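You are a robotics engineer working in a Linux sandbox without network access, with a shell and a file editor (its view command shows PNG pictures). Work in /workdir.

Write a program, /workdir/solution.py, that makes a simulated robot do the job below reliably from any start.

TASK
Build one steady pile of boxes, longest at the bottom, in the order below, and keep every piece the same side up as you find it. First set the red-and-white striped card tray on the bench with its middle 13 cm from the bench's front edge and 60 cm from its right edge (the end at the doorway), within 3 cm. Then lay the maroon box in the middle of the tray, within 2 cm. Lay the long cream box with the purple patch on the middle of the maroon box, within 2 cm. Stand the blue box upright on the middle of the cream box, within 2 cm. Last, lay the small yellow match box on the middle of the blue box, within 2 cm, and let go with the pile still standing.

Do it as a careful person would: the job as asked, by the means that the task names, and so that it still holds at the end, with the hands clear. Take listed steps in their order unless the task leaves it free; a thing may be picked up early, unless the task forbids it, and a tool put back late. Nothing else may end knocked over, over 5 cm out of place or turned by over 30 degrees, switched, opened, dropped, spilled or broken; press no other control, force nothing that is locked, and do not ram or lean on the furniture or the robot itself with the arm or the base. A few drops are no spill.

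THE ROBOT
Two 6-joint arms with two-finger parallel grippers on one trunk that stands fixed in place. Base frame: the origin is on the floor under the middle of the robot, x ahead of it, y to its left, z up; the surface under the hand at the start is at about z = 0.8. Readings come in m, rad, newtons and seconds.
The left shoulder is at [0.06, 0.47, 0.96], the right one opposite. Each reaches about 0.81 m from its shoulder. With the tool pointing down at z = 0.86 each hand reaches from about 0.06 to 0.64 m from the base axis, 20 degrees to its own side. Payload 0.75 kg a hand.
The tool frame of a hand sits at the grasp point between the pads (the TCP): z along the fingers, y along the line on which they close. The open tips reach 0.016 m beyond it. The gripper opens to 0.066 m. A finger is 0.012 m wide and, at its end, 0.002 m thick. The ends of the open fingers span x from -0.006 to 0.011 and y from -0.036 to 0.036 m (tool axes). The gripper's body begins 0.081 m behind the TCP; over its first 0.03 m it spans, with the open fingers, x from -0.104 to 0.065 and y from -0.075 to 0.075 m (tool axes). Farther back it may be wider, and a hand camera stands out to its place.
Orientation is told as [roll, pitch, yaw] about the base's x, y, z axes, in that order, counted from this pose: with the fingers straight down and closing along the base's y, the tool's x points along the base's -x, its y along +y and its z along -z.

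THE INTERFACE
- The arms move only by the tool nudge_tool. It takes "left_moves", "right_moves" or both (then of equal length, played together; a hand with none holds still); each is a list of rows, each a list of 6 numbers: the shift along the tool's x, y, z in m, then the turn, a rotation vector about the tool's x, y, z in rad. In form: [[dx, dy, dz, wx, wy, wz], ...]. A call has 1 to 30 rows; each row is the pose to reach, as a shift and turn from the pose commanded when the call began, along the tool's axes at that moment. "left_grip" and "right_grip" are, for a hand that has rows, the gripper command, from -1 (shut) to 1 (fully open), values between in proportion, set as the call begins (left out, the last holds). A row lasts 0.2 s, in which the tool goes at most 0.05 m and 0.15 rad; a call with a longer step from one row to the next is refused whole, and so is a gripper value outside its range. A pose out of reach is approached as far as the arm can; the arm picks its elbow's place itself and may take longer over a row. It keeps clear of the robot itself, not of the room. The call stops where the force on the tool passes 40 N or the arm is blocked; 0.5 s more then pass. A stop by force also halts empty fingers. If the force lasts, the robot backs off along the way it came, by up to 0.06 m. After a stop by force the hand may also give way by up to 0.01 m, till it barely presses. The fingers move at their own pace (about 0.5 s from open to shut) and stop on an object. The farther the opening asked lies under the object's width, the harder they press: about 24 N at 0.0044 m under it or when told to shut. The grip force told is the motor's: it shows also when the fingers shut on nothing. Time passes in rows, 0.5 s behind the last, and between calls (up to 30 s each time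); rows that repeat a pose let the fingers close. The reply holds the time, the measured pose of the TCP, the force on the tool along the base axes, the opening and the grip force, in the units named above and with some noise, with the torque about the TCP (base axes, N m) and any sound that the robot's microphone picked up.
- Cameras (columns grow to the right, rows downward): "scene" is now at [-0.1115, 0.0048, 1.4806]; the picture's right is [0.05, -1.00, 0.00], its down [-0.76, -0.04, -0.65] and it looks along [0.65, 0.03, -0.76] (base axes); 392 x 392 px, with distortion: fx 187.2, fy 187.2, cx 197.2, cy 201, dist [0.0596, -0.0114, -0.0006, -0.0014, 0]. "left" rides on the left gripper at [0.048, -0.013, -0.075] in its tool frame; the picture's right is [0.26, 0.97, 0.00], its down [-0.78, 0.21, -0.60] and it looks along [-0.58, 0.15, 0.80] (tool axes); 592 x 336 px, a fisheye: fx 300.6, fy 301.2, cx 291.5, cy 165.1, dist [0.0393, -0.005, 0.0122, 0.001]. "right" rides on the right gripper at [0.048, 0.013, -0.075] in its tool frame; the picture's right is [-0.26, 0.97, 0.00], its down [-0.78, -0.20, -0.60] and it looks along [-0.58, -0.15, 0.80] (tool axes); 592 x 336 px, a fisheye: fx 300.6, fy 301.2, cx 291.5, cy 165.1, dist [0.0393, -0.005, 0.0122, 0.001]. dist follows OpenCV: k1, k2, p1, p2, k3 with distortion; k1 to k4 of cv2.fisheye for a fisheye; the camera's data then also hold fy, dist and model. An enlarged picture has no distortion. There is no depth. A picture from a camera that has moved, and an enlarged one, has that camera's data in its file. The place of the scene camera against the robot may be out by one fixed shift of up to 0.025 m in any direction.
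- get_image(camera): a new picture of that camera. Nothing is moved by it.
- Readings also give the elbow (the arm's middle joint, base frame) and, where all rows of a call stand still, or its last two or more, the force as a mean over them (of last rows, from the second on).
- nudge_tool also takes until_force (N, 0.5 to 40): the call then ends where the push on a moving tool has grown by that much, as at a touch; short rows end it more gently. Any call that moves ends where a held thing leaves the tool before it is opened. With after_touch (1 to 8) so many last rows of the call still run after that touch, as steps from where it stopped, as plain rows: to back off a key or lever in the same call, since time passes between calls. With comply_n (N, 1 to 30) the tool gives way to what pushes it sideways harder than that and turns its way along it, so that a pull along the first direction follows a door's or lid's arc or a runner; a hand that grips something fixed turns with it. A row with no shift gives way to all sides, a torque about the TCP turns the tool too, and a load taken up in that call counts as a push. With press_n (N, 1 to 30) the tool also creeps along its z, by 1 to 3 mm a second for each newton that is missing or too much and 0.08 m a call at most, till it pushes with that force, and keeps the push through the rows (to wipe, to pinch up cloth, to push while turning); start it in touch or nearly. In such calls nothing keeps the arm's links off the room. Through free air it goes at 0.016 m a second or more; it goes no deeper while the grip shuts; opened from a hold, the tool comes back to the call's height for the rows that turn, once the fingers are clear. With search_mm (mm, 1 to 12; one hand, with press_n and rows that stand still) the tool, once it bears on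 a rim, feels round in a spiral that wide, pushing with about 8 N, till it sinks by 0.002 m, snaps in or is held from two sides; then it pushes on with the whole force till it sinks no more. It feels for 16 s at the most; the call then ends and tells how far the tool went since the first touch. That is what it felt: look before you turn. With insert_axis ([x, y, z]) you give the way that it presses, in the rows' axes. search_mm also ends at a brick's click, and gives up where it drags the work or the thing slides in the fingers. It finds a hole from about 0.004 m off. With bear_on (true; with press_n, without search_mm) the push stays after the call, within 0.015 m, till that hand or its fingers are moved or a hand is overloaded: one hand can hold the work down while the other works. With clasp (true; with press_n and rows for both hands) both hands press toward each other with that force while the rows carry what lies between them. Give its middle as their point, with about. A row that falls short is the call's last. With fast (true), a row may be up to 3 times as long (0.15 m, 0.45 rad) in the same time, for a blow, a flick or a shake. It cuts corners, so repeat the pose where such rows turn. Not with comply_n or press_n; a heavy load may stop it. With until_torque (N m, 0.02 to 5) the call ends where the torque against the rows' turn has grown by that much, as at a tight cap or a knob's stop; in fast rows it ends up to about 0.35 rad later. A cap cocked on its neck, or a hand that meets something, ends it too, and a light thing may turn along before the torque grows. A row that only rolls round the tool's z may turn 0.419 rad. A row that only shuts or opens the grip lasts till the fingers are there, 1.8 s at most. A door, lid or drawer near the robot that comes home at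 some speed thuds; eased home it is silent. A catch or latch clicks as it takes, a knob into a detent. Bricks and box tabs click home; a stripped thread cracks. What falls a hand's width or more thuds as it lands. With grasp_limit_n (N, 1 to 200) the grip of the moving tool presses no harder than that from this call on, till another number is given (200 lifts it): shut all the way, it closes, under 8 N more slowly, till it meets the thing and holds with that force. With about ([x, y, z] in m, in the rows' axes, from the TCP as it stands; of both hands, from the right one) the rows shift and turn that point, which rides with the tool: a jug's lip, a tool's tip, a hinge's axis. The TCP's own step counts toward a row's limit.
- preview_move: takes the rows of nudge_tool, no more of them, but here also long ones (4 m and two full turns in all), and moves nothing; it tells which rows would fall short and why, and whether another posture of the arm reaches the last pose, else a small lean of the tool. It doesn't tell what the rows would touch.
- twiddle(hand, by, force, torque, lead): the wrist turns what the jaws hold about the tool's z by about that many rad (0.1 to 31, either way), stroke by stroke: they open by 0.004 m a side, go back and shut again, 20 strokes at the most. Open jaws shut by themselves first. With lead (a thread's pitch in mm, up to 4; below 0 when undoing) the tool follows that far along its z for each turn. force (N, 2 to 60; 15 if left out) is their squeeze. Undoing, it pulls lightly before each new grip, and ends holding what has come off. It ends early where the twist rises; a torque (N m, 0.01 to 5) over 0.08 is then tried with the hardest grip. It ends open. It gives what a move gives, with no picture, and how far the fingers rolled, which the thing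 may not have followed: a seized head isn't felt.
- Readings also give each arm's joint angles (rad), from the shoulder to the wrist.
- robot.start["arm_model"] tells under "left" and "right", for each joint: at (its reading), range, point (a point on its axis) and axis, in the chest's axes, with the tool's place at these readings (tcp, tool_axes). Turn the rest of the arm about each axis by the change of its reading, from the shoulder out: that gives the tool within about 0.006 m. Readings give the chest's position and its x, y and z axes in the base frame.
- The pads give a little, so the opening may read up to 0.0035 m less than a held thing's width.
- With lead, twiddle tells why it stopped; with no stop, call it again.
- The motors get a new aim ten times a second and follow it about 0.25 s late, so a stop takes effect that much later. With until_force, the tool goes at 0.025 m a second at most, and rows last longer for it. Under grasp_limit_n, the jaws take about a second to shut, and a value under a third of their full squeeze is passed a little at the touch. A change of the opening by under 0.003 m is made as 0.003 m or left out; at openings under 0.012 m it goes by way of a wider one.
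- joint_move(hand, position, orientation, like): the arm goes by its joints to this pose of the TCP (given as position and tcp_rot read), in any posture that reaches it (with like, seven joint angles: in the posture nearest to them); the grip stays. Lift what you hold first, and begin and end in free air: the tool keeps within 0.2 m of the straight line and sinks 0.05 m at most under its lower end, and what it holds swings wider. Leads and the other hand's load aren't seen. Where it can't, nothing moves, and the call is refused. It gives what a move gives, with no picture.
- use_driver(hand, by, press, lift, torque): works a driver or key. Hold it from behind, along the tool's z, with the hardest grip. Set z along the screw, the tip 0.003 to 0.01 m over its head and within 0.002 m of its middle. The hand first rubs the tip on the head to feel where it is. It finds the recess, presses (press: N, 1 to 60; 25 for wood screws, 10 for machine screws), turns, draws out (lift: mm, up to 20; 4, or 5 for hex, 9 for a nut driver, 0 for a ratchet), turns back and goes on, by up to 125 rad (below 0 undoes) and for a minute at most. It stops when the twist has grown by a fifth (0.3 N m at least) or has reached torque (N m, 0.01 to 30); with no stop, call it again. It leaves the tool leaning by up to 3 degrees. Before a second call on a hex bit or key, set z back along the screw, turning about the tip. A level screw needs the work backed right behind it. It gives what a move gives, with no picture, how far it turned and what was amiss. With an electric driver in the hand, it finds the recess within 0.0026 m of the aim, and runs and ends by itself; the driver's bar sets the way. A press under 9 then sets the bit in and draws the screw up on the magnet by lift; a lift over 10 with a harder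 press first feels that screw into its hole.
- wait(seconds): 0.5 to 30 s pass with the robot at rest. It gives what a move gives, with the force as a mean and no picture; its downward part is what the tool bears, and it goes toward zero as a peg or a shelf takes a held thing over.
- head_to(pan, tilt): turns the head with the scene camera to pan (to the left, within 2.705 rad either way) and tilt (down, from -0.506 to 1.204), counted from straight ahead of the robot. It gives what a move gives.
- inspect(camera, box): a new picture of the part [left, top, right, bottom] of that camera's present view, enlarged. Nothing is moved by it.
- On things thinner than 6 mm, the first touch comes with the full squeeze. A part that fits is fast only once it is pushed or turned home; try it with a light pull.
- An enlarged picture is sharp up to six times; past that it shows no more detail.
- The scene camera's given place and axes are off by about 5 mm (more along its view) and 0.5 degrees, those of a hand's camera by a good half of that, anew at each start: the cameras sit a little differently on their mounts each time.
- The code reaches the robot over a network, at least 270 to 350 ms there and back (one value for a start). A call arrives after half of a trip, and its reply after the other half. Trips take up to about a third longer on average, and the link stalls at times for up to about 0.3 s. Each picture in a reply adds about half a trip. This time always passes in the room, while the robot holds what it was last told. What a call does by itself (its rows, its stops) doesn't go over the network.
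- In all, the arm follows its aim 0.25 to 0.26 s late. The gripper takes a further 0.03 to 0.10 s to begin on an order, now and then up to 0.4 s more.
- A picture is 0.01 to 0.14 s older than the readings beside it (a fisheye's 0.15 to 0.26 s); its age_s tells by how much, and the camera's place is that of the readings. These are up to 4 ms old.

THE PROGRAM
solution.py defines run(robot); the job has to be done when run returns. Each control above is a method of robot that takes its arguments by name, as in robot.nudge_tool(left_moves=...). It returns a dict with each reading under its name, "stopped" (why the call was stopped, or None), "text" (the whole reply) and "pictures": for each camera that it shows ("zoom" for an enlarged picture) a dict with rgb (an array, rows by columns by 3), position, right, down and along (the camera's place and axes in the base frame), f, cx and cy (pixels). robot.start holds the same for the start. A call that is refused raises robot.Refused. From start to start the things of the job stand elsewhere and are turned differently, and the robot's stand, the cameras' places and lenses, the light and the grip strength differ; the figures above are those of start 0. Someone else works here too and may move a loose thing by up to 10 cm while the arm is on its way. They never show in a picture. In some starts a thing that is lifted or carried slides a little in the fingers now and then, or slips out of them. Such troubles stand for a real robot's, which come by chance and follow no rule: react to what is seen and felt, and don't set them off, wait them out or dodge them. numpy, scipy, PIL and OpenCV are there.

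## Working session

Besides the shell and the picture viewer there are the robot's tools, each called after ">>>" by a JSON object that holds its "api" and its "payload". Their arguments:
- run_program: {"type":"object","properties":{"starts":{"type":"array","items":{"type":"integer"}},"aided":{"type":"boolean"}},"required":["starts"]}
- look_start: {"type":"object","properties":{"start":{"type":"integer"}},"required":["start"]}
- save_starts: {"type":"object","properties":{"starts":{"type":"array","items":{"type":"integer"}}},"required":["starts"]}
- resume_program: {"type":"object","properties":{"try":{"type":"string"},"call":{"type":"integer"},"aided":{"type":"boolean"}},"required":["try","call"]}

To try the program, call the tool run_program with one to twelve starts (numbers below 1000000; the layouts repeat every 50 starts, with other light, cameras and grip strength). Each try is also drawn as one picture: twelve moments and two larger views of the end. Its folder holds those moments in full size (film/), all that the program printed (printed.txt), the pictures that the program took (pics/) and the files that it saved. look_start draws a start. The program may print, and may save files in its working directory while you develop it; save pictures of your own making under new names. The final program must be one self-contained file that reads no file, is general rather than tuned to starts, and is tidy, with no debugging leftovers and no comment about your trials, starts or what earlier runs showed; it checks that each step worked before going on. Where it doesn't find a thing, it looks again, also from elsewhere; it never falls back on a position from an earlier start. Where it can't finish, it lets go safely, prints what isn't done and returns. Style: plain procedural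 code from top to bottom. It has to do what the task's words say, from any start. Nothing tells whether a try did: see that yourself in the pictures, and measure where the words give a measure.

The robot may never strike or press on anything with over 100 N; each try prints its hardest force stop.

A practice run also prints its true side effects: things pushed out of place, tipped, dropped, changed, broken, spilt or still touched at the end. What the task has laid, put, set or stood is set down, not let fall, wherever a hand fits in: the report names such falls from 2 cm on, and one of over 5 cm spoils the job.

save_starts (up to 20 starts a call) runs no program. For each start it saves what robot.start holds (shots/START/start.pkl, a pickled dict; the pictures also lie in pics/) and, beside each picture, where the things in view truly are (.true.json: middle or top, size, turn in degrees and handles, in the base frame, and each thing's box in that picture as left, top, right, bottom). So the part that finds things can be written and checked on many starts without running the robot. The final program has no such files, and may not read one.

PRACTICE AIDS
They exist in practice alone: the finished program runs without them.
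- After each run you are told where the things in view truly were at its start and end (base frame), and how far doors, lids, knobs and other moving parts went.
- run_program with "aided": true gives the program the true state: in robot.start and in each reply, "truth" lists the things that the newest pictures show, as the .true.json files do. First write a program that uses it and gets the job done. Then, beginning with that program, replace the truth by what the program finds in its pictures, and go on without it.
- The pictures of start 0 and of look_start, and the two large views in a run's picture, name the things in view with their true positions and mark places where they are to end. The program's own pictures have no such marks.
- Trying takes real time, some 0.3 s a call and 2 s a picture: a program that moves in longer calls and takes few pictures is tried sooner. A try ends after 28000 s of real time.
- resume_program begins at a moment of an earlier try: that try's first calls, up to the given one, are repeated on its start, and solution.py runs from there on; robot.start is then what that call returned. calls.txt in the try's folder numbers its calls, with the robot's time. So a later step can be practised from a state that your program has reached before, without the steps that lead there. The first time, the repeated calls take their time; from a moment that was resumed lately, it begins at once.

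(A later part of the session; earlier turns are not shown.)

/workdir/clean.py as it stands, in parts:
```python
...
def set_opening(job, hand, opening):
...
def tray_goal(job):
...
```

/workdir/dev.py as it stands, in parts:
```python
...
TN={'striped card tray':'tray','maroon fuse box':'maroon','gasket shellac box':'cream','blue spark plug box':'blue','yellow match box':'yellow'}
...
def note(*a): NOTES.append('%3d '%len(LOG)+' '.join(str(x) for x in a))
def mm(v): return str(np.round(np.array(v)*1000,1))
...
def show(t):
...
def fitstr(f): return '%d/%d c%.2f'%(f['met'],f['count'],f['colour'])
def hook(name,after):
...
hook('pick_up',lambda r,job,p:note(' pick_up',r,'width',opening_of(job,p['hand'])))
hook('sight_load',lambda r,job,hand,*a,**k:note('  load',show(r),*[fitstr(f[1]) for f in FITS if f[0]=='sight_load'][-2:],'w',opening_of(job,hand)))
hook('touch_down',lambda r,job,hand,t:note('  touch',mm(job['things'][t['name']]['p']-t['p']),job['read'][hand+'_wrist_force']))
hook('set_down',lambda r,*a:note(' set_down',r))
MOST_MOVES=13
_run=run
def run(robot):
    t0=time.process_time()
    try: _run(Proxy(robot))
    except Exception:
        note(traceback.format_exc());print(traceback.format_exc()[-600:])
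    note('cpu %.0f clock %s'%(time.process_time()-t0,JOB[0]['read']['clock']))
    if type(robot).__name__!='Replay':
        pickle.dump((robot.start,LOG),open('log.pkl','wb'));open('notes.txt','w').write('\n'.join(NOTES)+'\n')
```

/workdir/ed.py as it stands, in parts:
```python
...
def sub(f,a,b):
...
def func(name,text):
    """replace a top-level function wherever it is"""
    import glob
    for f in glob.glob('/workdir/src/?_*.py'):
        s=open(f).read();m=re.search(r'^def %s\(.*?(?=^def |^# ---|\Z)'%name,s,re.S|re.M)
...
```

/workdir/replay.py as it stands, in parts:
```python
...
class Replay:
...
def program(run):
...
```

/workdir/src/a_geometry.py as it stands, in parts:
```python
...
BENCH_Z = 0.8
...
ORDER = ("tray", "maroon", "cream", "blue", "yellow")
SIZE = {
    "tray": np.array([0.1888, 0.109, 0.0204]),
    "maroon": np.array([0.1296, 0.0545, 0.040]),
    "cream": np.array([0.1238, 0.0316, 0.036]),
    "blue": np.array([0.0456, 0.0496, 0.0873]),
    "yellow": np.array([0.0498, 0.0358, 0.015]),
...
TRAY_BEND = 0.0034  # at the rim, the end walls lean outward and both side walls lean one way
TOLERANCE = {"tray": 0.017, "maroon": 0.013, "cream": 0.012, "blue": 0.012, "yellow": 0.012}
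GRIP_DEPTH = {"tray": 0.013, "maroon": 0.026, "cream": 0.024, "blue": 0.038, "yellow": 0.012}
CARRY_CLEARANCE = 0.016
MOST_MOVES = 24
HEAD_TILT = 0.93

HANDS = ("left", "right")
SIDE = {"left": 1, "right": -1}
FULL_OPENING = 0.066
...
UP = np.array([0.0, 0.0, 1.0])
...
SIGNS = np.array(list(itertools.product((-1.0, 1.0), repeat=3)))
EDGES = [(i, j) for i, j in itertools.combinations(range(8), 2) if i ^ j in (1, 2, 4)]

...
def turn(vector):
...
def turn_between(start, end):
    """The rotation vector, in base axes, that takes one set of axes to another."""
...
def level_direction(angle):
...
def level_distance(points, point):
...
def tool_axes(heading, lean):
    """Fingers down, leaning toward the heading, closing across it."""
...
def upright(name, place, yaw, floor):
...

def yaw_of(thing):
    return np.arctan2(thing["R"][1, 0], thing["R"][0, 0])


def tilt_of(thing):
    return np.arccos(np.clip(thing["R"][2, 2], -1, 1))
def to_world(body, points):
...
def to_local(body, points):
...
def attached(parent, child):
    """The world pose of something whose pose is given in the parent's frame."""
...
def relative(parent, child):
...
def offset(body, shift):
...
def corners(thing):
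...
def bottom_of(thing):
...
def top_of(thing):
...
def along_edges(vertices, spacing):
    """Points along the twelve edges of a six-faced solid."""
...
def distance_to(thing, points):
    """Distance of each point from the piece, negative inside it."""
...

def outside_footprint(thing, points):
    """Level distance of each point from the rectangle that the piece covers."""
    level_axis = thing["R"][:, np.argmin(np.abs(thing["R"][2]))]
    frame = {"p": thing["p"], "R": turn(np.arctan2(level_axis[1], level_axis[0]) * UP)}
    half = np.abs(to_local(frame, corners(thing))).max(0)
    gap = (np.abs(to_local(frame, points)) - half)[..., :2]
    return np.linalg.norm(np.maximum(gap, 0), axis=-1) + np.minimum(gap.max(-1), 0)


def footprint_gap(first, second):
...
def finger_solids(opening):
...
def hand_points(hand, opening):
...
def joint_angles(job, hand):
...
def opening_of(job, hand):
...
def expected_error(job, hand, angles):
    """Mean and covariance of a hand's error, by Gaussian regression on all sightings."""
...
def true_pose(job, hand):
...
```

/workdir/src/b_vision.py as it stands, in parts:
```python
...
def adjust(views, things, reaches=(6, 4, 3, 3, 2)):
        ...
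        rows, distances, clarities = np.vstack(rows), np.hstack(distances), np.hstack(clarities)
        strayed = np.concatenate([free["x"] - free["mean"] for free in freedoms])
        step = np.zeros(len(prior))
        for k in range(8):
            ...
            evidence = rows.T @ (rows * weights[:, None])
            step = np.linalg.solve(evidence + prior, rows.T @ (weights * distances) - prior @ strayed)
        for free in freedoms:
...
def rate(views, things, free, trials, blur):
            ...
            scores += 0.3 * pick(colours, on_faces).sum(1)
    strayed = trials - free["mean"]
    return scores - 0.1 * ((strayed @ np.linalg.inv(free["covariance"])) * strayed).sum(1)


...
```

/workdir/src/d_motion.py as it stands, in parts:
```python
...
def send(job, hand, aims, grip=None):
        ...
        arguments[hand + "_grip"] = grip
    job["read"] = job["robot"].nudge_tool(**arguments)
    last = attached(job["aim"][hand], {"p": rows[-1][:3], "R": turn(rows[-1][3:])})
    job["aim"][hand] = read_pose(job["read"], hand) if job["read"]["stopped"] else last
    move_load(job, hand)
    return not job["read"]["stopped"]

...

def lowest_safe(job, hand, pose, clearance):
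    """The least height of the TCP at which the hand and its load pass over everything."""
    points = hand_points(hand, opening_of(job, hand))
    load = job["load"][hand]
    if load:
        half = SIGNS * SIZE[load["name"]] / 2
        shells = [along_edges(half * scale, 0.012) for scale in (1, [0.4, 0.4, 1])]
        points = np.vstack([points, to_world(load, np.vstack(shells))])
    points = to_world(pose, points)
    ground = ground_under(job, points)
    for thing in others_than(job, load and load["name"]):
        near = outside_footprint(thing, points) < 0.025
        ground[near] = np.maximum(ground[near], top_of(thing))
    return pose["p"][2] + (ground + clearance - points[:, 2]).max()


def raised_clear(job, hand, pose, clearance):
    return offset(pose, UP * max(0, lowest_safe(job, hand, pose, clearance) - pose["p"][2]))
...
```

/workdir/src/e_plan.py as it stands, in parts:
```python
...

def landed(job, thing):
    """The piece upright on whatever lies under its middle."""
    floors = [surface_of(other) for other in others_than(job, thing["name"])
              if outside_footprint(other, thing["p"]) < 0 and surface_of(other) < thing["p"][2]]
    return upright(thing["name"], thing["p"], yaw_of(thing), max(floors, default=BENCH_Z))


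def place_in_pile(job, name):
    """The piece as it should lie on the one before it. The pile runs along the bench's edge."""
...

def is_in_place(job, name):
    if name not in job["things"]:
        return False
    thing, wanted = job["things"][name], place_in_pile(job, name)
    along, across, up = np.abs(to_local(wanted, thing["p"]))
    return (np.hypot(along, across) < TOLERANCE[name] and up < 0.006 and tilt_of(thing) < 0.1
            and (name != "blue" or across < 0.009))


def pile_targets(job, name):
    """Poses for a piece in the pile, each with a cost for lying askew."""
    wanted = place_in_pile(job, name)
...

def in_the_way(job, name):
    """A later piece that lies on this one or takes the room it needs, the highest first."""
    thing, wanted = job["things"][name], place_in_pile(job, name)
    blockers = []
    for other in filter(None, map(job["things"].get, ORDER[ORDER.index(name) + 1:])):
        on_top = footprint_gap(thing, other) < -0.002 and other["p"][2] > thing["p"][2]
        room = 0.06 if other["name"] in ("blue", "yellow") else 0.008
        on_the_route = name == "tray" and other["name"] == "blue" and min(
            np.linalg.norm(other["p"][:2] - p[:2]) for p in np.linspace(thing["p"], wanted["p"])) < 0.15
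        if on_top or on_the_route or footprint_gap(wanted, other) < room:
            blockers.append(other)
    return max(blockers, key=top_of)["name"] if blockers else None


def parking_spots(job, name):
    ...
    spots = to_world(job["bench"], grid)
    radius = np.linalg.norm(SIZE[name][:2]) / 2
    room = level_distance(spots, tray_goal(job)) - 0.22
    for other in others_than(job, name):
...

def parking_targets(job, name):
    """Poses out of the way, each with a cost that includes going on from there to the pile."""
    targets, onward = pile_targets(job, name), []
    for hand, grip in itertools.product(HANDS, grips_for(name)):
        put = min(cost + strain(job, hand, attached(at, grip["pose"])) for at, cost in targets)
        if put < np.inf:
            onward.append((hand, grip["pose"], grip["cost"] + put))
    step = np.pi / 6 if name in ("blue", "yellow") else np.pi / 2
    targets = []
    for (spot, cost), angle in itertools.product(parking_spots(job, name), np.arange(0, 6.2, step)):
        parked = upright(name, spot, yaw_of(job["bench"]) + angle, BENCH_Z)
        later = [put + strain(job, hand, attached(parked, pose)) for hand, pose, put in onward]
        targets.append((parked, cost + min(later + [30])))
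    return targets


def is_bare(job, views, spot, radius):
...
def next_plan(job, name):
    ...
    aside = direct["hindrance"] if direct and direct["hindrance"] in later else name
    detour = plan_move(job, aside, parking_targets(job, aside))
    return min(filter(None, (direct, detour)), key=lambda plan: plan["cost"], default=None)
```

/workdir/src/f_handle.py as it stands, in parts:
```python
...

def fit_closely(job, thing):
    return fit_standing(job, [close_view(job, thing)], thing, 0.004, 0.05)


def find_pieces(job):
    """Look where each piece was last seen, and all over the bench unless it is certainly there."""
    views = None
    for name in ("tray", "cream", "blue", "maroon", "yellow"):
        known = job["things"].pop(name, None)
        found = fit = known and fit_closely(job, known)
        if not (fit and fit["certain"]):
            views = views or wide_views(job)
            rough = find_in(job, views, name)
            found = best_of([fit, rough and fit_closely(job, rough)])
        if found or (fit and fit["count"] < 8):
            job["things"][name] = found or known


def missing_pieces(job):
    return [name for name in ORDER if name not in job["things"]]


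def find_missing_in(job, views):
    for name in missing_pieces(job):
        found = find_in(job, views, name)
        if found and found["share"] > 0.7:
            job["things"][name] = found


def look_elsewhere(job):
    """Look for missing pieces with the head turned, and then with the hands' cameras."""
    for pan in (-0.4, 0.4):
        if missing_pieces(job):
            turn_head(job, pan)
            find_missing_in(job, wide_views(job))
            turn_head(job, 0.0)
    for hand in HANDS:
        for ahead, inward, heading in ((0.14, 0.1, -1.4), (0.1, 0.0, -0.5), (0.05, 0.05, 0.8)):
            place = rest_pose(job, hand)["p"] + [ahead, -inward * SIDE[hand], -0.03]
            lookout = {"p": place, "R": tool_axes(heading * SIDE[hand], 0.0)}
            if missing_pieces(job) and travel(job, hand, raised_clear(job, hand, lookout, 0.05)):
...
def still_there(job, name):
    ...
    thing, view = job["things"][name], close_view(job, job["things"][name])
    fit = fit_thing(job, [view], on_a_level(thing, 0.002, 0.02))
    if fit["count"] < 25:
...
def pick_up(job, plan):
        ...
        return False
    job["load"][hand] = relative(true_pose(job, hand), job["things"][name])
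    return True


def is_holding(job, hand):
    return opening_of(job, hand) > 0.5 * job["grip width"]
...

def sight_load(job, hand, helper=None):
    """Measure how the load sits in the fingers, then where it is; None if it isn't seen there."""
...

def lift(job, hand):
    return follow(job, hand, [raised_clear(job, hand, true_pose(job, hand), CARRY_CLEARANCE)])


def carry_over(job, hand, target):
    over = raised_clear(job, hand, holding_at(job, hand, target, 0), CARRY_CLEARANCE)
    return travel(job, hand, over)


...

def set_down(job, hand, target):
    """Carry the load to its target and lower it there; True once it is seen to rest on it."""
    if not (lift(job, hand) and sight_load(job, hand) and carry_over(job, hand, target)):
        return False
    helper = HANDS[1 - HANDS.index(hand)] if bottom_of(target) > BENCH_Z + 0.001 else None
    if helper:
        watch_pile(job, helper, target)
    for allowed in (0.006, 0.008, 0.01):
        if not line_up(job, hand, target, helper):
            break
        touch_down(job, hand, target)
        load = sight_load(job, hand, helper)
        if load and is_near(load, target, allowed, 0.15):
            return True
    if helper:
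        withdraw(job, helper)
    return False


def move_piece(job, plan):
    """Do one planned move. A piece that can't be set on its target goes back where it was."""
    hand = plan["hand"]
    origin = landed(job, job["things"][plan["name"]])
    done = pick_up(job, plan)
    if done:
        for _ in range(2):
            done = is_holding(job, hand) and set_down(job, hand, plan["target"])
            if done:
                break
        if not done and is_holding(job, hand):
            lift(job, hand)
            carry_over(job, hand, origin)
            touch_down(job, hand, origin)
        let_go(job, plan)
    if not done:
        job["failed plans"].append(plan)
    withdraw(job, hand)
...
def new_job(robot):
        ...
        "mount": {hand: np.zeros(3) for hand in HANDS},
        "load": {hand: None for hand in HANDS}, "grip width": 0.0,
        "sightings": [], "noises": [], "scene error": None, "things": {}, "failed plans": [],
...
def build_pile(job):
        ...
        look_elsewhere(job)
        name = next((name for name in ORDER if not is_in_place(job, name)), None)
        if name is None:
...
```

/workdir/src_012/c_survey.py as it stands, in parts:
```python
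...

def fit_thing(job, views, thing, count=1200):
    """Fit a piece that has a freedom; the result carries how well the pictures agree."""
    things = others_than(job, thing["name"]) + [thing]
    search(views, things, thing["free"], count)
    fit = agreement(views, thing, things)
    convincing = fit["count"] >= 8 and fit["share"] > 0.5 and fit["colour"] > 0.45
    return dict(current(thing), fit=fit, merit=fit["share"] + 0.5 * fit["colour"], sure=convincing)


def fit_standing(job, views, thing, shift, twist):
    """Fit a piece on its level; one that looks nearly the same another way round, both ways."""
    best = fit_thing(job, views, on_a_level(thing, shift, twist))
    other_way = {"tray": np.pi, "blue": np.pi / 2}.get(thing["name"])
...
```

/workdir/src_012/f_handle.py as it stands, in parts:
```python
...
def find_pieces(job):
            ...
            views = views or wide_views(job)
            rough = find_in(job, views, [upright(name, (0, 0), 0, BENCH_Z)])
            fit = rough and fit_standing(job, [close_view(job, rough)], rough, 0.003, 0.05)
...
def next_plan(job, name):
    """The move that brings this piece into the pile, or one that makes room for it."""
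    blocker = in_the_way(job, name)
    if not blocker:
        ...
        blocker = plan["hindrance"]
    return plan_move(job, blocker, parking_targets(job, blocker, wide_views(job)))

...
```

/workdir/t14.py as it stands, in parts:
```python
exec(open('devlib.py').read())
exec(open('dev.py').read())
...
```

View /workdir/v/a.png

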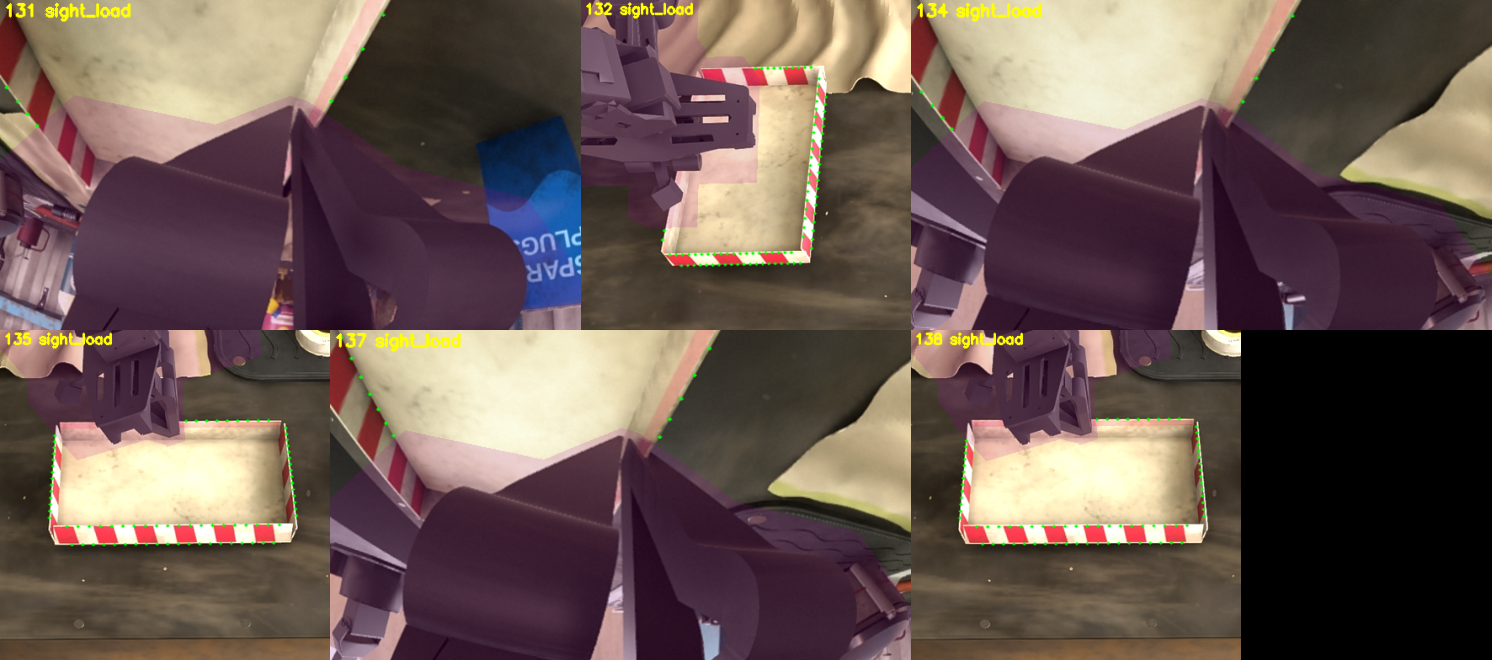

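```bash
cd /workdir && cp -r src src_013 && cat > p2.py <<'E'
from ed import *
import glob
sub('a','''EDGES = [(i, j)''','''FACES_DOWN = Rotation.from_euler("xy", [(0, 0), (90, 0), (0, 90), (-90, 0), (0, -90)], True).as_matrix()
EDGES = [(i, j)''')
func('upright','''
def resting(name, place, yaw, floor, face=FACES_DOWN[0]):
    """A piece flat on a floor at this height, upright unless another face is given."""
    centre = np.array([place[0], place[1], floor + np.abs(face[2]) @ SIZE[name] / 2])
    return {"name": name, "p": centre, "R": turn(yaw * UP) @ face}


def face_down(thing):
    """The quarter turn, if any, from upright to the face that the piece rests on."""
    return FACES_DOWN[np.argmax(FACES_DOWN[:, 2] @ thing["R"][2])]
''')
func('yaw_of','''
def yaw_of(thing):
    axes = thing["R"] @ face_down(thing).T
    return np.arctan2(axes[1, 0], axes[0, 0])
''')
func('outside_footprint','''
def outside_footprint(thing, points):
    """Level distance of each point from the rectangle that the piece covers."""
    frame = {"p": thing["p"], "R": turn(yaw_of(thing) * UP)}
    half = np.abs(to_local(frame, corners(thing))).max(0)
    gap = (np.abs(to_local(frame, points)) - half)[..., :2]
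    return np.linalg.norm(np.maximum(gap, 0), axis=-1) + np.minimum(gap.max(-1), 0)
''')
for f in glob.glob('src/?_*.py')+['devlib.py']:
    s=open(f).read();open(f,'w').write(s.replace('upright(','resting('))

func('search','''
def strayed(free, values):
    """How far these values lie from a freedom's mean, as squared standard deviations."""
    apart = values - free["mean"]
    return ((apart @ np.linalg.inv(free["covariance"])) * apart).sum(-1)


def search(views, things, free, count=2500):
    """Find one freedom by ever finer random trials; refine the best, and the mean as well."""
    random = np.random.default_rng(0)
    scatter = np.linalg.cholesky(free["covariance"]).T
    best = free["mean"][None]
    for width, blur, keep in ((1.4, 5.0, 30), (0.4, 3.0, 15), (0.15, 2.0, 60)):
        parents = best[np.arange(count) % len(best)]
        trials = np.vstack([best, parents + width * random.normal(size=(count, 6)) @ scatter])
        scores = rate(views, things, free, trials, blur) - 0.1 * strayed(free, trials)
        best = trials[np.argsort(-scores)[:keep]]
        free["x"] = best[0]
    involved = [thing for thing in things if thing.get("free") is free] or things
    unlike = np.linalg.norm((best - best[0]) @ np.linalg.inv(scatter), axis=1)
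    only_this = [[body if body.get("free") is free else current(body) for body in bodies]
                 for bodies in (views, things)]
    results = []
    for start in (free["mean"], best[0], best[np.argmax(unlike)]):
        free["x"] = start
        adjust(*only_this)
        met = sum(agreement(views, thing, things)["met"] for thing in involved)
        results.append((met - 0.3 * strayed(free, free["x"]), free["x"], free["spread"]))
    _, free["x"], free["spread"] = max(results, key=lambda result: result[0])
''')
sub('b','''    strayed = trials - free["mean"]
    return scores - 0.1 * ((strayed @ np.linalg.inv(free["covariance"])) * strayed).sum(1)
''','''    return scores
''')
sub('b','''        strayed = np.concatenate([free["x"] - free["mean"] for free in freedoms])
''','''        restraint = prior @ np.concatenate([free["x"] - free["mean"] for free in freedoms])
''')
sub('b','rows.T @ (weights * distances) - prior @ strayed)','rows.T @ (weights * distances) - restraint)')

func('fit_thing','''
def fit_thing(job, views, thing, count=1200):
    """Fit a piece that has a freedom; the result carries how well the pictures agree."""
    things = others_than(job, thing["name"]) + [thing]
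    search(views, things, thing["free"], count)
    fit = agreement(views, thing, things)
    fit["merit"] = (fit["met"] / (fit["count"] + 10) + 0.5 * fit["colour"]
                    - 0.06 * (tilt_of(current(thing)) > 0.02))
    fit["likely"] = fit["count"] >= 8 and fit["share"] > 0.55 and fit["colour"] > 0.45
    fit["certain"] = fit["likely"] and fit["count"] >= 20 and fit["share"] > 0.85
    return dict(current(thing), **fit)
''')
func('find_in','''
def fit_closely(job, thing):
    return fit_standing(job, [close_view(job, thing)], thing, 0.004, 0.05)


def candidates(job, views, name, face):
    """The likeliest places of a piece on the bench, each with the picture that shows it."""
    places = [(match, place, view) for view in views
              for match, place in likely_places(job, view, resting(name, (0, 0), 0, BENCH_Z, face))]
    return [entry[1:] for entry in sorted(places, key=lambda entry: -entry[0])[:4]]


def find_in(job, views, name):
    """The best likely fit of a piece upright on the bench in these pictures, or None."""
    return best_of([fit_standing(job, [view], place, 0.006, 0.15)
                    for place, view in candidates(job, views, name, FACES_DOWN[0])])


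def overlaps(job, thing):
    edges = along_edges(corners(thing), 0.004)
    return bottom_of(thing) < BENCH_Z or any(
        min(distance_to(other, edges).min(),
            distance_to(thing, along_edges(corners(other), 0.004)).min()) < -0.0008
        for other in others_than(job, thing["name"]))


def fit_leaning(job, view, place):
    """Fit a piece at any tilt, at the distance from the camera where it rests on something."""
    place = offset(place, 0.008 * UP)
    loose = dict(place, free=freedom(place["p"], [0.01, 0.01, 0.008, 0.22, 0.22, 0.25]))
    fit = fit_thing(job, [view], loose, 5000)
    ray = (fit["p"] - view["p"]) / np.linalg.norm(fit["p"] - view["p"])
    distances = np.arange(-0.05, 0.03, 0.002)
    blocked = np.array([overlaps(job, offset(fit, distance * ray)) for distance in distances])
    touching = distances[1:][blocked[1:] & ~blocked[:-1]]
    if not len(touching):
        return None
    fit = offset(fit, min(touching, key=abs) * ray)
    return fit_thing(job, [view], dict(fit, free=freedom(fit["p"], [0.001] * 3 + [0.02] * 3)))


def right_way_round(job, view, thing, stood_at):
    """A box on its side, with its top where its print is lighter, else away from where it stood."""
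    points = visible_faces(view, thing, others_than(job, thing["name"]))
    heights = to_local(thing, points)[:, 2] / SIZE[thing["name"]][2]
    light = pick(view["contrast"], project(view, points)).mean(1)
    clue = np.sum(light * np.sign(heights), where=np.abs(heights) < 0.45) / 8
    clue += 0.15 * np.sign((thing["p"] - stood_at) @ thing["R"][:, 2])
    return thing if clue > 0 else dict(thing, R=thing["R"] * [-1, 1, -1])


def find_fallen(job, views, name, stood_at):
    """The best likely fit of a piece that lies on its side or leans on something, or None."""
    fits = []
    for face in FACES_DOWN[:1 if name == "tray" else 3]:
        for place, _ in candidates(job, views, name, face)[:2]:
            view = close_view(job, place)
            flat = fit_standing(job, [view], place, 0.006, 0.15)
            fit = flat if flat["certain"] else best_of([flat, fit_leaning(job, view, place)])
            if fit and tilt_of(fit) > np.pi / 4:
                fit = right_way_round(job, view, fit, stood_at)
            fits.append(fit)
    return best_of(fits)
''')
s=open('src/f_handle.py').read()
s=s.replace('''def fit_closely(job, thing):
    return fit_standing(job, [close_view(job, thing)], thing, 0.004, 0.05)


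''','');open('src/f_handle.py','w').write(s)
func('find_pieces','''
def find_pieces(job):
    """Look where each piece was last seen, and all over the bench unless it is certainly there."""
    views = None
    for name in ("tray", "cream", "blue", "maroon", "yellow"):
        known = job["things"].pop(name, None)
        found = fit = known and fit_closely(job, known)
        if not (found and found["certain"]):
            views = views or wide_views(job)
            rough = find_in(job, views, name)
            found = best_of([fit, rough and fit_closely(job, rough)])
        if known and not (found and found["certain"]):
            found = best_of([found, find_fallen(job, views, name, known["p"])])
        if found or (fit and fit["count"] < 8):
            job["things"][name] = found or known
''')

# motion
sub('d','''    job["read"] = job["robot"].nudge_tool(**arguments)
''','''    try:
        job["read"] = job["robot"].nudge_tool(**arguments)
    except job["robot"].Refused:
        return False
''')
func('lowest_safe','''
def lowest_safe(job, hand, pose, clearance):
    """The least height of the TCP at which the hand and its load pass over everything."""
    points, load = hand_points(hand, opening_of(job, hand)), job["load"][hand]
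    room_to_slide = 0
    if load:
        half = SIGNS * SIZE[load["name"]] / 2
        shells = [along_edges(half * scale, 0.012) for scale in (1, [0.4, 0.4, 1])]
        points = np.vstack([points, to_world(load, np.vstack(shells))])
        room_to_slide = GRIP_DEPTH[load["name"]] / 3
    points = to_world(pose, points)
    ground = ground_under(job, points)
    for thing in others_than(job, load and load["name"]):
        near = outside_footprint(thing, points) < 0.025
        ground[near] = np.maximum(ground[near], top_of(thing) + room_to_slide)
    return pose["p"][2] + (ground + clearance - points[:, 2]).max()
''')

# planning
func('landed','''
def landed(job, thing):
    """The piece flat on whatever lies under its middle."""
    floors = [surface_of(other) for other in others_than(job, thing["name"])
              if outside_footprint(other, thing["p"]) < 0 and surface_of(other) < thing["p"][2]]
    floor = max(floors, default=BENCH_Z)
    return resting(thing["name"], thing["p"], yaw_of(thing), floor, face_down(thing))
''')
func('is_in_place','''
def is_in_place(job, name):
    """Whether a piece is where it belongs; one that others lie on is judged less strictly."""
    if name not in job["things"]:
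        return False
    thing, wanted = job["things"][name], place_in_pile(job, name)
    along, across, up = np.abs(to_local(wanted, thing["p"]))
    covered = any(lies_on(other, thing) for other in others_than(job, name))
    return (np.hypot(along, across) < TOLERANCE[name] * (0.8 if covered else 0.6)
            and up < 0.006 and tilt_of(thing) < 0.1 and (name != "blue" or across < 0.01))
''')
sub('e','def place_in_pile(','''def lies_on(upper, lower):
    return upper["p"][2] > lower["p"][2] - 0.005 and footprint_gap(upper, lower) < -0.002


def place_in_pile(''')
sub('a','TOLERANCE = {"tray": 0.017, "maroon": 0.013, "cream": 0.012, "blue": 0.012, "yellow": 0.012}','TOLERANCE = {"tray": 0.03, "maroon": 0.02, "cream": 0.02, "blue": 0.02, "yellow": 0.02}')
func('in_the_way','''
def in_the_way(job, name):
    """A later piece that lies on this one or takes the room it needs, the highest first."""
    thing, wanted = job["things"][name], place_in_pile(job, name)
    route = np.linspace(thing["p"], wanted["p"])
    blockers = []
    for other in filter(None, map(job["things"].get, ORDER[ORDER.index(name) + 1:])):
        room = 0.06 if other["name"] in ("blue", "yellow") else 0.008
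        too_tall = (name == "tray" and other["name"] == "blue"
                    and level_distance(route, other["p"]).min() < 0.15)
        if too_tall or lies_on(other, thing) or footprint_gap(wanted, other) < room:
            blockers.append(other)
    return max(blockers, key=top_of)["name"] if blockers else None
''')
func('parking_targets','''
def parking_targets(job, name):
    """Poses out of the way, each with a cost that includes going on from there to the pile."""
    thing, in_pile, onward = job["things"][name], pile_targets(job, name), []
    for hand, grip in itertools.product(HANDS, grips_for(thing)):
        put = min(cost + strain(job, hand, attached(at, grip["pose"])) for at, cost in in_pile)
        if put < np.inf:
            onward.append((hand, grip["pose"], grip["cost"] + put))
    angles = np.arange(0, 6.2, np.pi / 6 if name in ("blue", "yellow") else np.pi / 2)
    targets = []
    for (spot, cost), angle in itertools.product(parking_spots(job, name), angles):
        parked = resting(name, spot, yaw_of(job["bench"]) + angle, BENCH_Z, face_down(thing))
        later = [put + strain(job, hand, attached(parked, pose)) for hand, pose, put in onward]
        targets.append((parked, cost + min(later + [HOPELESS])))
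    return targets
''')
sub('a','MOST_MOVES = 24\n','MOST_MOVES = 24\nHOPELESS = 40  # the cost of a move that leads nowhere\n')
sub('e','    radius = np.linalg.norm(SIZE[name][:2]) / 2\n','    radius = level_distance(corners(job["things"][name]), job["things"][name]["p"]).max()\n')
func('grips_for','''
def grips_for(thing):
    """Ways to hold a piece: the hand's pose in the piece's frame, width, opening and cost."""
    face = face_down(thing)
    size = np.abs(face) @ SIZE[thing["name"]]
    usual_depth = min(GRIP_DEPTH[thing["name"]], size[2] - 0.003)
    grips = []
    for quarter, lean in itertools.product(range(4), np.radians(np.arange(0, 51, 5))):
        ahead, axes = level_direction(quarter * np.pi / 2), tool_axes(quarter * np.pi / 2, lean)
        length, width = size[quarter % 2], size[1 - quarter % 2]
        if thing["name"] == "tray":
            holds = [(side * width / 2 * axes[:, 1], 0.002, 0.03, usual_depth, 2 * (width > length))
                     for side in (-1, 1)]
        elif width < FULL_OPENING - 0.008:
            holds = [(0 * ahead, width, min(FULL_OPENING, width + 0.022), usual_depth, 10 * width)]
            if length > 0.1:
                holds += [(shift * ahead, width, width + 0.009, depth,
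                           1.5 + 40 * abs(shift) + 0.03 / depth)
                          for shift in (-0.02, 0, 0.02) for depth in (0.011, 0.018)]
        else:
            continue
        tips = (finger_solids(0.0)[0][:4] @ axes[2]).min()
        for place, thickness, opening, depth, cost in holds:
            pad = axes @ [0.002, 0, 0.016 - 0.45 * depth]
            p = place - (pad @ ahead) * ahead + UP * (size[2] / 2 - depth - tips)
            grips.append({"pose": {"p": face.T @ p, "R": face.T @ axes}, "width": thickness,
                          "opening": opening, "stroke": depth / np.cos(lean) + 0.016,
                          "cost": cost + (lean / 0.6) ** 2})
    return grips
''')
sub('e','itertools.product(HANDS, grips_for(name)):\n        take','itertools.product(HANDS, grips_for(job["things"][name])):\n        take')
sub('e','''    detour = plan_move(job, aside, parking_targets(job, aside))
    return min(filter(None, (direct, detour)), key=lambda plan: plan["cost"], default=None)
''','''    detour = plan_move(job, aside, parking_targets(job, aside))
    if detour and detour["cost"] + 2 < (direct["cost"] if direct else HOPELESS):
        return detour
    return direct
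''')

# handling
sub('f','''    job["load"][hand] = relative(true_pose(job, hand), job["things"][name])
    return True
''','''    job["load"][hand] = relative(true_pose(job, hand), job["things"][name])
    job["seat"] = dict(job["load"][hand], met=np.inf)
    job["seat"] = seat_in_fingers(job, hand) or job["seat"]
    return True
''')
func('sight_load','''
def slide_spread(name):
    """How far a piece may slide and turn in the fingers, along the tool's axes."""
    return np.array([GRIP_DEPTH[name] / 3, 0.002, GRIP_DEPTH[name] / 3, 0.02, 0.1, 0.02])


def seat_in_fingers(job, hand):
    """How the hand's own camera sees its load sit: as before, otherwise, or (None) not at all."""
    view, seat = relative(true_pose(job, hand), current(hand_view(job, hand))), job["seat"]
    if agreement([view], seat, [])["met"] > 0.8 * seat["met"]:
        return seat
    slid = dict(seat, free=freedom(np.zeros(3), slide_spread(seat["name"])))
    search([view], [slid], slid["free"])
    fit = agreement([view], slid, [])
    return dict(current(slid), **fit) if fit["met"] > 14 and fit["share"] > 0.6 else None


def sight_load(job, hand, helper=None):
    """Measure how the load sits in the fingers, then where it is; None if it isn't seen there."""
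    if not is_holding(job, hand):
        return None
    pose, name = true_pose(job, hand), job["load"][hand]["name"]
    covariance = expected_error(job, hand, joint_angles(job, hand))[1]
    covariance += np.diag([0.002] * 3 + [0.01] * 3) ** 2
    seat = seat_in_fingers(job, hand)
    if seat is not job["seat"]:
        slide = np.kron(np.eye(2), pose["R"]) * slide_spread(name) * (0.5 if seat else 1)
        covariance += slide @ slide.T
    if seat:
        job["load"][hand] = attached(seat, relative(job["seat"], job["load"][hand]))
        job["seat"] = seat
    load = dict(attached(pose, job["load"][hand]), free=freedom(pose["p"], covariance))
    things = others_than(job, name) + [load]
    views = [close_view(job, load)]
    search(views, things, load["free"])
    if helper:
        views.append(hand_view(job, helper))
        search(views[1:], things, views[1]["free"])
        search(views, things, load["free"])
        adjust(views, things)
    from_outside = agreement(views, load, things)
    if from_outside["count"] >= 12 and from_outside["share"] > 0.55:
        job["load"][hand] = relative(pose, current(load))
    elif not seat:
        return None
    move_load(job, hand)
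    return job["things"][name]
''')
func('lift','''
def lift(job, hand):
    """Raise the load off what it stands on; True if it still sits in the fingers as it did."""
    before = job["load"][hand]
    return (follow(job, hand, [raised_clear(job, hand, true_pose(job, hand), CARRY_CLEARANCE)])
            and sight_load(job, hand) is not None
            and is_near(job["load"][hand], before, 0.003 + GRIP_DEPTH[before["name"]] / 4, 0.25))
''')
func('set_down','''
def set_down(job, hand, target):
    """Carry the load to its target and lower it there; True once it is seen to rest on it."""
    if not (is_holding(job, hand) and carry_over(job, hand, target)):
        return False
    helper = OTHER[hand] if bottom_of(target) > BENCH_Z + 0.001 else None
    if helper:
        watch_pile(job, helper, target)
    for allowed in (0.006, 0.008, 0.01) if helper else (0.016, 0.02):
        if not line_up(job, hand, target, helper):
            break
        touch_down(job, hand, target)
        load = sight_load(job, hand, helper)
        if load and is_near(load, target, allowed, 0.15):
            return True
    withdraw(job, OTHER[hand])
    return False
''')
func('move_piece','''
def move_piece(job, plan):
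    """Do one planned move. A piece that can't be set on its target goes back where it was."""
    hand, target, origin = plan["hand"], plan["target"], job["things"][plan["name"]]
    done = pick_up(job, plan)
    if done:
        done = lift(job, hand) and (set_down(job, hand, target) or set_down(job, hand, target))
        if not done and is_holding(job, hand):
            if level_distance(job["things"][plan["name"]]["p"], origin["p"]) > 0.015:
                carry_over(job, hand, origin)
            touch_down(job, hand, origin)
        let_go(job, plan)
    if not done:
        job["failed plans"].append(plan)
    withdraw(job, hand)
    withdraw(job, OTHER[hand])
''')
sub('a','SIDE = {','OTHER = {"left": "right", "right": "left"}\nSIDE = {')
sub('f','"grip width": 0.0,','"grip width": 0.0, "seat": None,')
sub('dev.py',"*[fitstr(f[1]) for f in FITS if f[0]=='sight_load'][-2:]","*[fitstr(f[1]) for f in FITS if f[0]=='sight_load'][-1:]")
sub('dev.py',"hook('touch_down'","""def _seat(r,job,hand):
    b=job['seat']
    if r is not b and b['name']!='tray': note('  seat' if b['met']==np.inf else '  !! seat',r and (mm(r['p']-b['p']),np.round(np.degrees(turn_between(b['R'],r['R'])),1),fitstr(r)))
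hook('seat_in_fingers',_seat)
hook('lift',lambda r,*a:r or note('  lift False'))
hook('find_fallen',lambda r,*a:note('!! fallen',show(r),r and fitstr(r),r and np.round(r['R'][:,2],2)))
hook('touch_down'""")
E
python3 p2.py && ./mk.sh && python3 t14.py 2>&1 | cut -c1-150 | awk '!/^==/ || NF!=13'; cat > t23.py <<'E'
from replay import *
# brightness clue of the blue box where it stands upright
for run in sorted(glob.glob('runs/013*')):
    G=program(run);r=Replay(run,130);ft=G['fit_thing'];out=[]
    def spy(job,views,thing,*a):
        fit=ft(job,views,thing,*a)
        if fit['name']=='blue' and fit['certain']:
            view=views[0];P=G['visible_faces'](view,fit,[]);h=G['to_local'](fit,P)[:,2]/.0873
            l=G['pick'](view['contrast'],G['project'](view,P)).mean(1);out.append(round(np.sum(l*np.sign(h),where=np.abs(h)<.45)/8,2))
        return fit
    G['fit_thing']=spy
    try:G['run'](r)
    except Done:pass
    print(run,[float(x) for x in out[::2]])
E
python3 t23.py
```

```text
1667 clean.py
  0 PLAN blue left cost 7.6 lean 40 head -73>-60 reach 0.549>0.400 bend 0.58>0.50 open 0.066 to [500.  480.  843.6] 
no strip 8
== 27 [460.   0. 800.] 1.4s bL tL mR cR bL yL
runs/013_start11 [1.22, 1.19, 1.15, 1.2]
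runs/013_start13 [1.12, 1.11, 0.57, 0.62]
runs/013_start14 [0.18, 0.18, 0.31]
runs/013_start16 [0.77, 0.85, 0.78, 0.87, 1.34]
runs/013_start17 [1.22, 1.2, -3.25, 1.15]
runs/013_start18 [0.71, 0.68, 0.77, 0.88, 0.16, 0.16]
runs/013_start19 [0.69, 0.68, 0.59, 0.52, 1.21]
runs/013_start20 [1.62, 1.45, 1.66, 1.72, 1.54]
runs/013_start21 [0.76, 0.78, 0.81, 0.61]
runs/013_start22 [1.33, 1.36, 1.34, 1.25]
runs/013_start23 [0.33, 0.31, 0.31]
runs/013_start24 [0.15, 0.16, 0.16]
```

```bash
cd /workdir && python3 - <<'E'
from ed import *
sub('c','''    light = pick(view["contrast"], project(view, points)).mean(1)
    clue = np.sum(light * np.sign(heights), where=np.abs(heights) < 0.45) / 8
    clue += 0.15 * np.sign((thing["p"] - stood_at) @ thing["R"][:, 2])
''','''    light = pick(view["contrast"], project(view, points)).mean(1)
    upper, lower = (light[np.abs(heights - middle) < 0.2] for middle in (0.25, -0.25))
    clue = 0.1 * np.sign((thing["p"] - stood_at) @ thing["R"][:, 2])
    if len(upper) and len(lower):
        clue += upper.mean() - lower.mean()
''')
sub('dev.py','MOST_MOVES=13\n','''MOST_MOVES=13
INJECT=None
#INJECT
EVENTS={}
def _events(job,robot):
    rnd=np.random.default_rng(int(abs(robot.start['right_position'][0]*1e4+robot.start['left_position'][1]*1e7)));job['rnd']=rnd
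    for key,kind in (INJECT[rnd.integers(len(INJECT))] if INJECT else []): EVENTS[key]=kind
hook('new_job',_events)
_carry=carry_over
def carry_over(job,hand,target):
    global follow
    name=job['load'][hand]['name'];kind=EVENTS.pop((name,bool(level_distance(target['p'],tray_goal(job))<.05)),None)
    if not kind: return _carry(job,hand,target)
    rnd=job['rnd'];f=follow;far=rnd.uniform(.04,.13) if kind=='drop' else rnd.uniform(.2,.3)
    def part(job,hand,poses,pace): return f(job,hand,poses[:1]+[p for p in poses[1:] if level_distance(p['p'],poses[-1]['p'])>far],pace)
    follow=part;_carry(job,hand,target);follow=f
    if kind=='tip':
        p=true_pose(job,hand);s=rnd.choice([-1,1]);f(job,hand,[{'p':p['p']+[0,0,.005],'R':turn(p['R'][:,1]*.62*(1 if p['R'][2,0]*0+np.cross(p['R'][:,1],p['R'][:,2])[2]<0 else -1))@p['R']}],.012)
    note('!! INJECT',kind,name,mm(job['things'][name]['p']))
    set_opening(job,hand,min(.066,job['grip width']+(.008 if kind=='slide' else .02)));set_opening(job,hand,0)
    return _carry(job,hand,target) if kind=='slide' and is_holding(job,hand) else False
''')
E
cat > mk.sh <<'E'
#!/bin/bash
cd /workdir; cat src/[a-z]_*.py > clean.py; if [ "$1" = clean ]; then cp clean.py solution.py; else cat clean.py > solution.py; python3 -c "import sys;print(open('dev.py').read().replace('#INJECT',sys.argv[1]),end='')" "$1" >> solution.py; fi; python3 -m py_compile solution.py && wc -l clean.py
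E
./mk.sh "INJECT=[[(('maroon',True),'drop'),(('blue',True),'tip')],[(('blue',False),'tip'),(('cream',True),'slide')],[(('tray',True),'drop'),(('cream',True),'drop'),(('blue',True),'slide')],[(('maroon',True),'slide'),(('yellow',True),'drop')]];MOST_MOVES=14"; cat > fin.py <<'E'
"""end state by the logged truth"""
import sys
from devlib import *
for run in sorted(glob.glob(f'runs/{sys.argv[1]}*'),key=lambda d:int(d.split('start')[1])):
    s,log=pickle.load(open(run+'/log.pkl','rb'));T={}
    for n,a,rep in log:
        if not isinstance(rep,str):
            for t in rep.get('truth') or []:
                if t['name'] in TN and 'centre' in t: T[TN[t['name']]]=t
                if t['name']=='bench front strip' and 'top' in t: T['goal']={'centre':np.array(t['top'])-[0,.03,0]}
    o=('goal',)+ORDER
    print(run[5:],' '.join('%s %.0f z%.3f t%d'%(b[0],1000*level_distance(np.array(T[b]['centre']),np.array(T.get(a,T[b])['centre'])),T[b]['centre'][2],T[b].get('tilt',0)) for a,b in zip(o,o[1:])))
E
python3 fin.py 013
```

```text
1669 clean.py
013_start11 t 7 z0.810 t0 m 1 z0.824 t0 c 2 z0.862 t0 b 1 z0.924 t0 y 1 z0.975 t0
013_start13 t 3 z0.810 t0 m 3 z0.824 t0 c 5 z0.862 t0 b 2 z0.924 t0 y 1 z0.975 t0
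013_start14 t 3 z0.810 t0 m 1 z0.824 t0 c 10 z0.862 t0 b 284 z0.844 t0 y 917 z0.807 t0
013_start16 t 4 z0.810 t0 m 1 z0.824 t0 c 1 z0.862 t0 b 2 z0.924 t0 y 1 z0.975 t0
013_start17 t 4 z0.810 t0 m 4 z0.824 t0 c 2 z0.862 t0 b 1 z0.924 t0 y 1 z0.975 t0
013_start18 t 4 z0.810 t0 m 2 z0.824 t0 c 1 z0.862 t0 b 2 z0.924 t0 y 3 z0.975 t0
013_start19 t 4 z0.810 t0 m 3 z0.824 t0 c 1 z0.862 t0 b 1 z0.924 t0 y 2 z0.975 t0
013_start20 t 1 z0.810 t0 m 1 z0.824 t0 c 1 z0.862 t0 b 1 z0.924 t0 y 1 z0.975 t0
013_start21 t 1 z0.810 t0 m 2 z0.824 t0 c 1 z0.862 t0 b 1 z0.924 t0 y 2 z0.975 t0
013_start22 t 1 z0.810 t0 m 1 z0.824 t0 c 1 z0.862 t0 b 1 z0.924 t0 y 3 z0.975 t0
013_start23 t 2 z0.810 t0 m 2 z0.824 t0 c 1 z0.862 t0 b 0 z0.924 t0 y 1 z0.975 t0
013_start24 t 5 z0.810 t0 m 1 z0.824 t0 c 1 z0.862 t0 b 1 z0.924 t0 y 1 z0.975 t0
```

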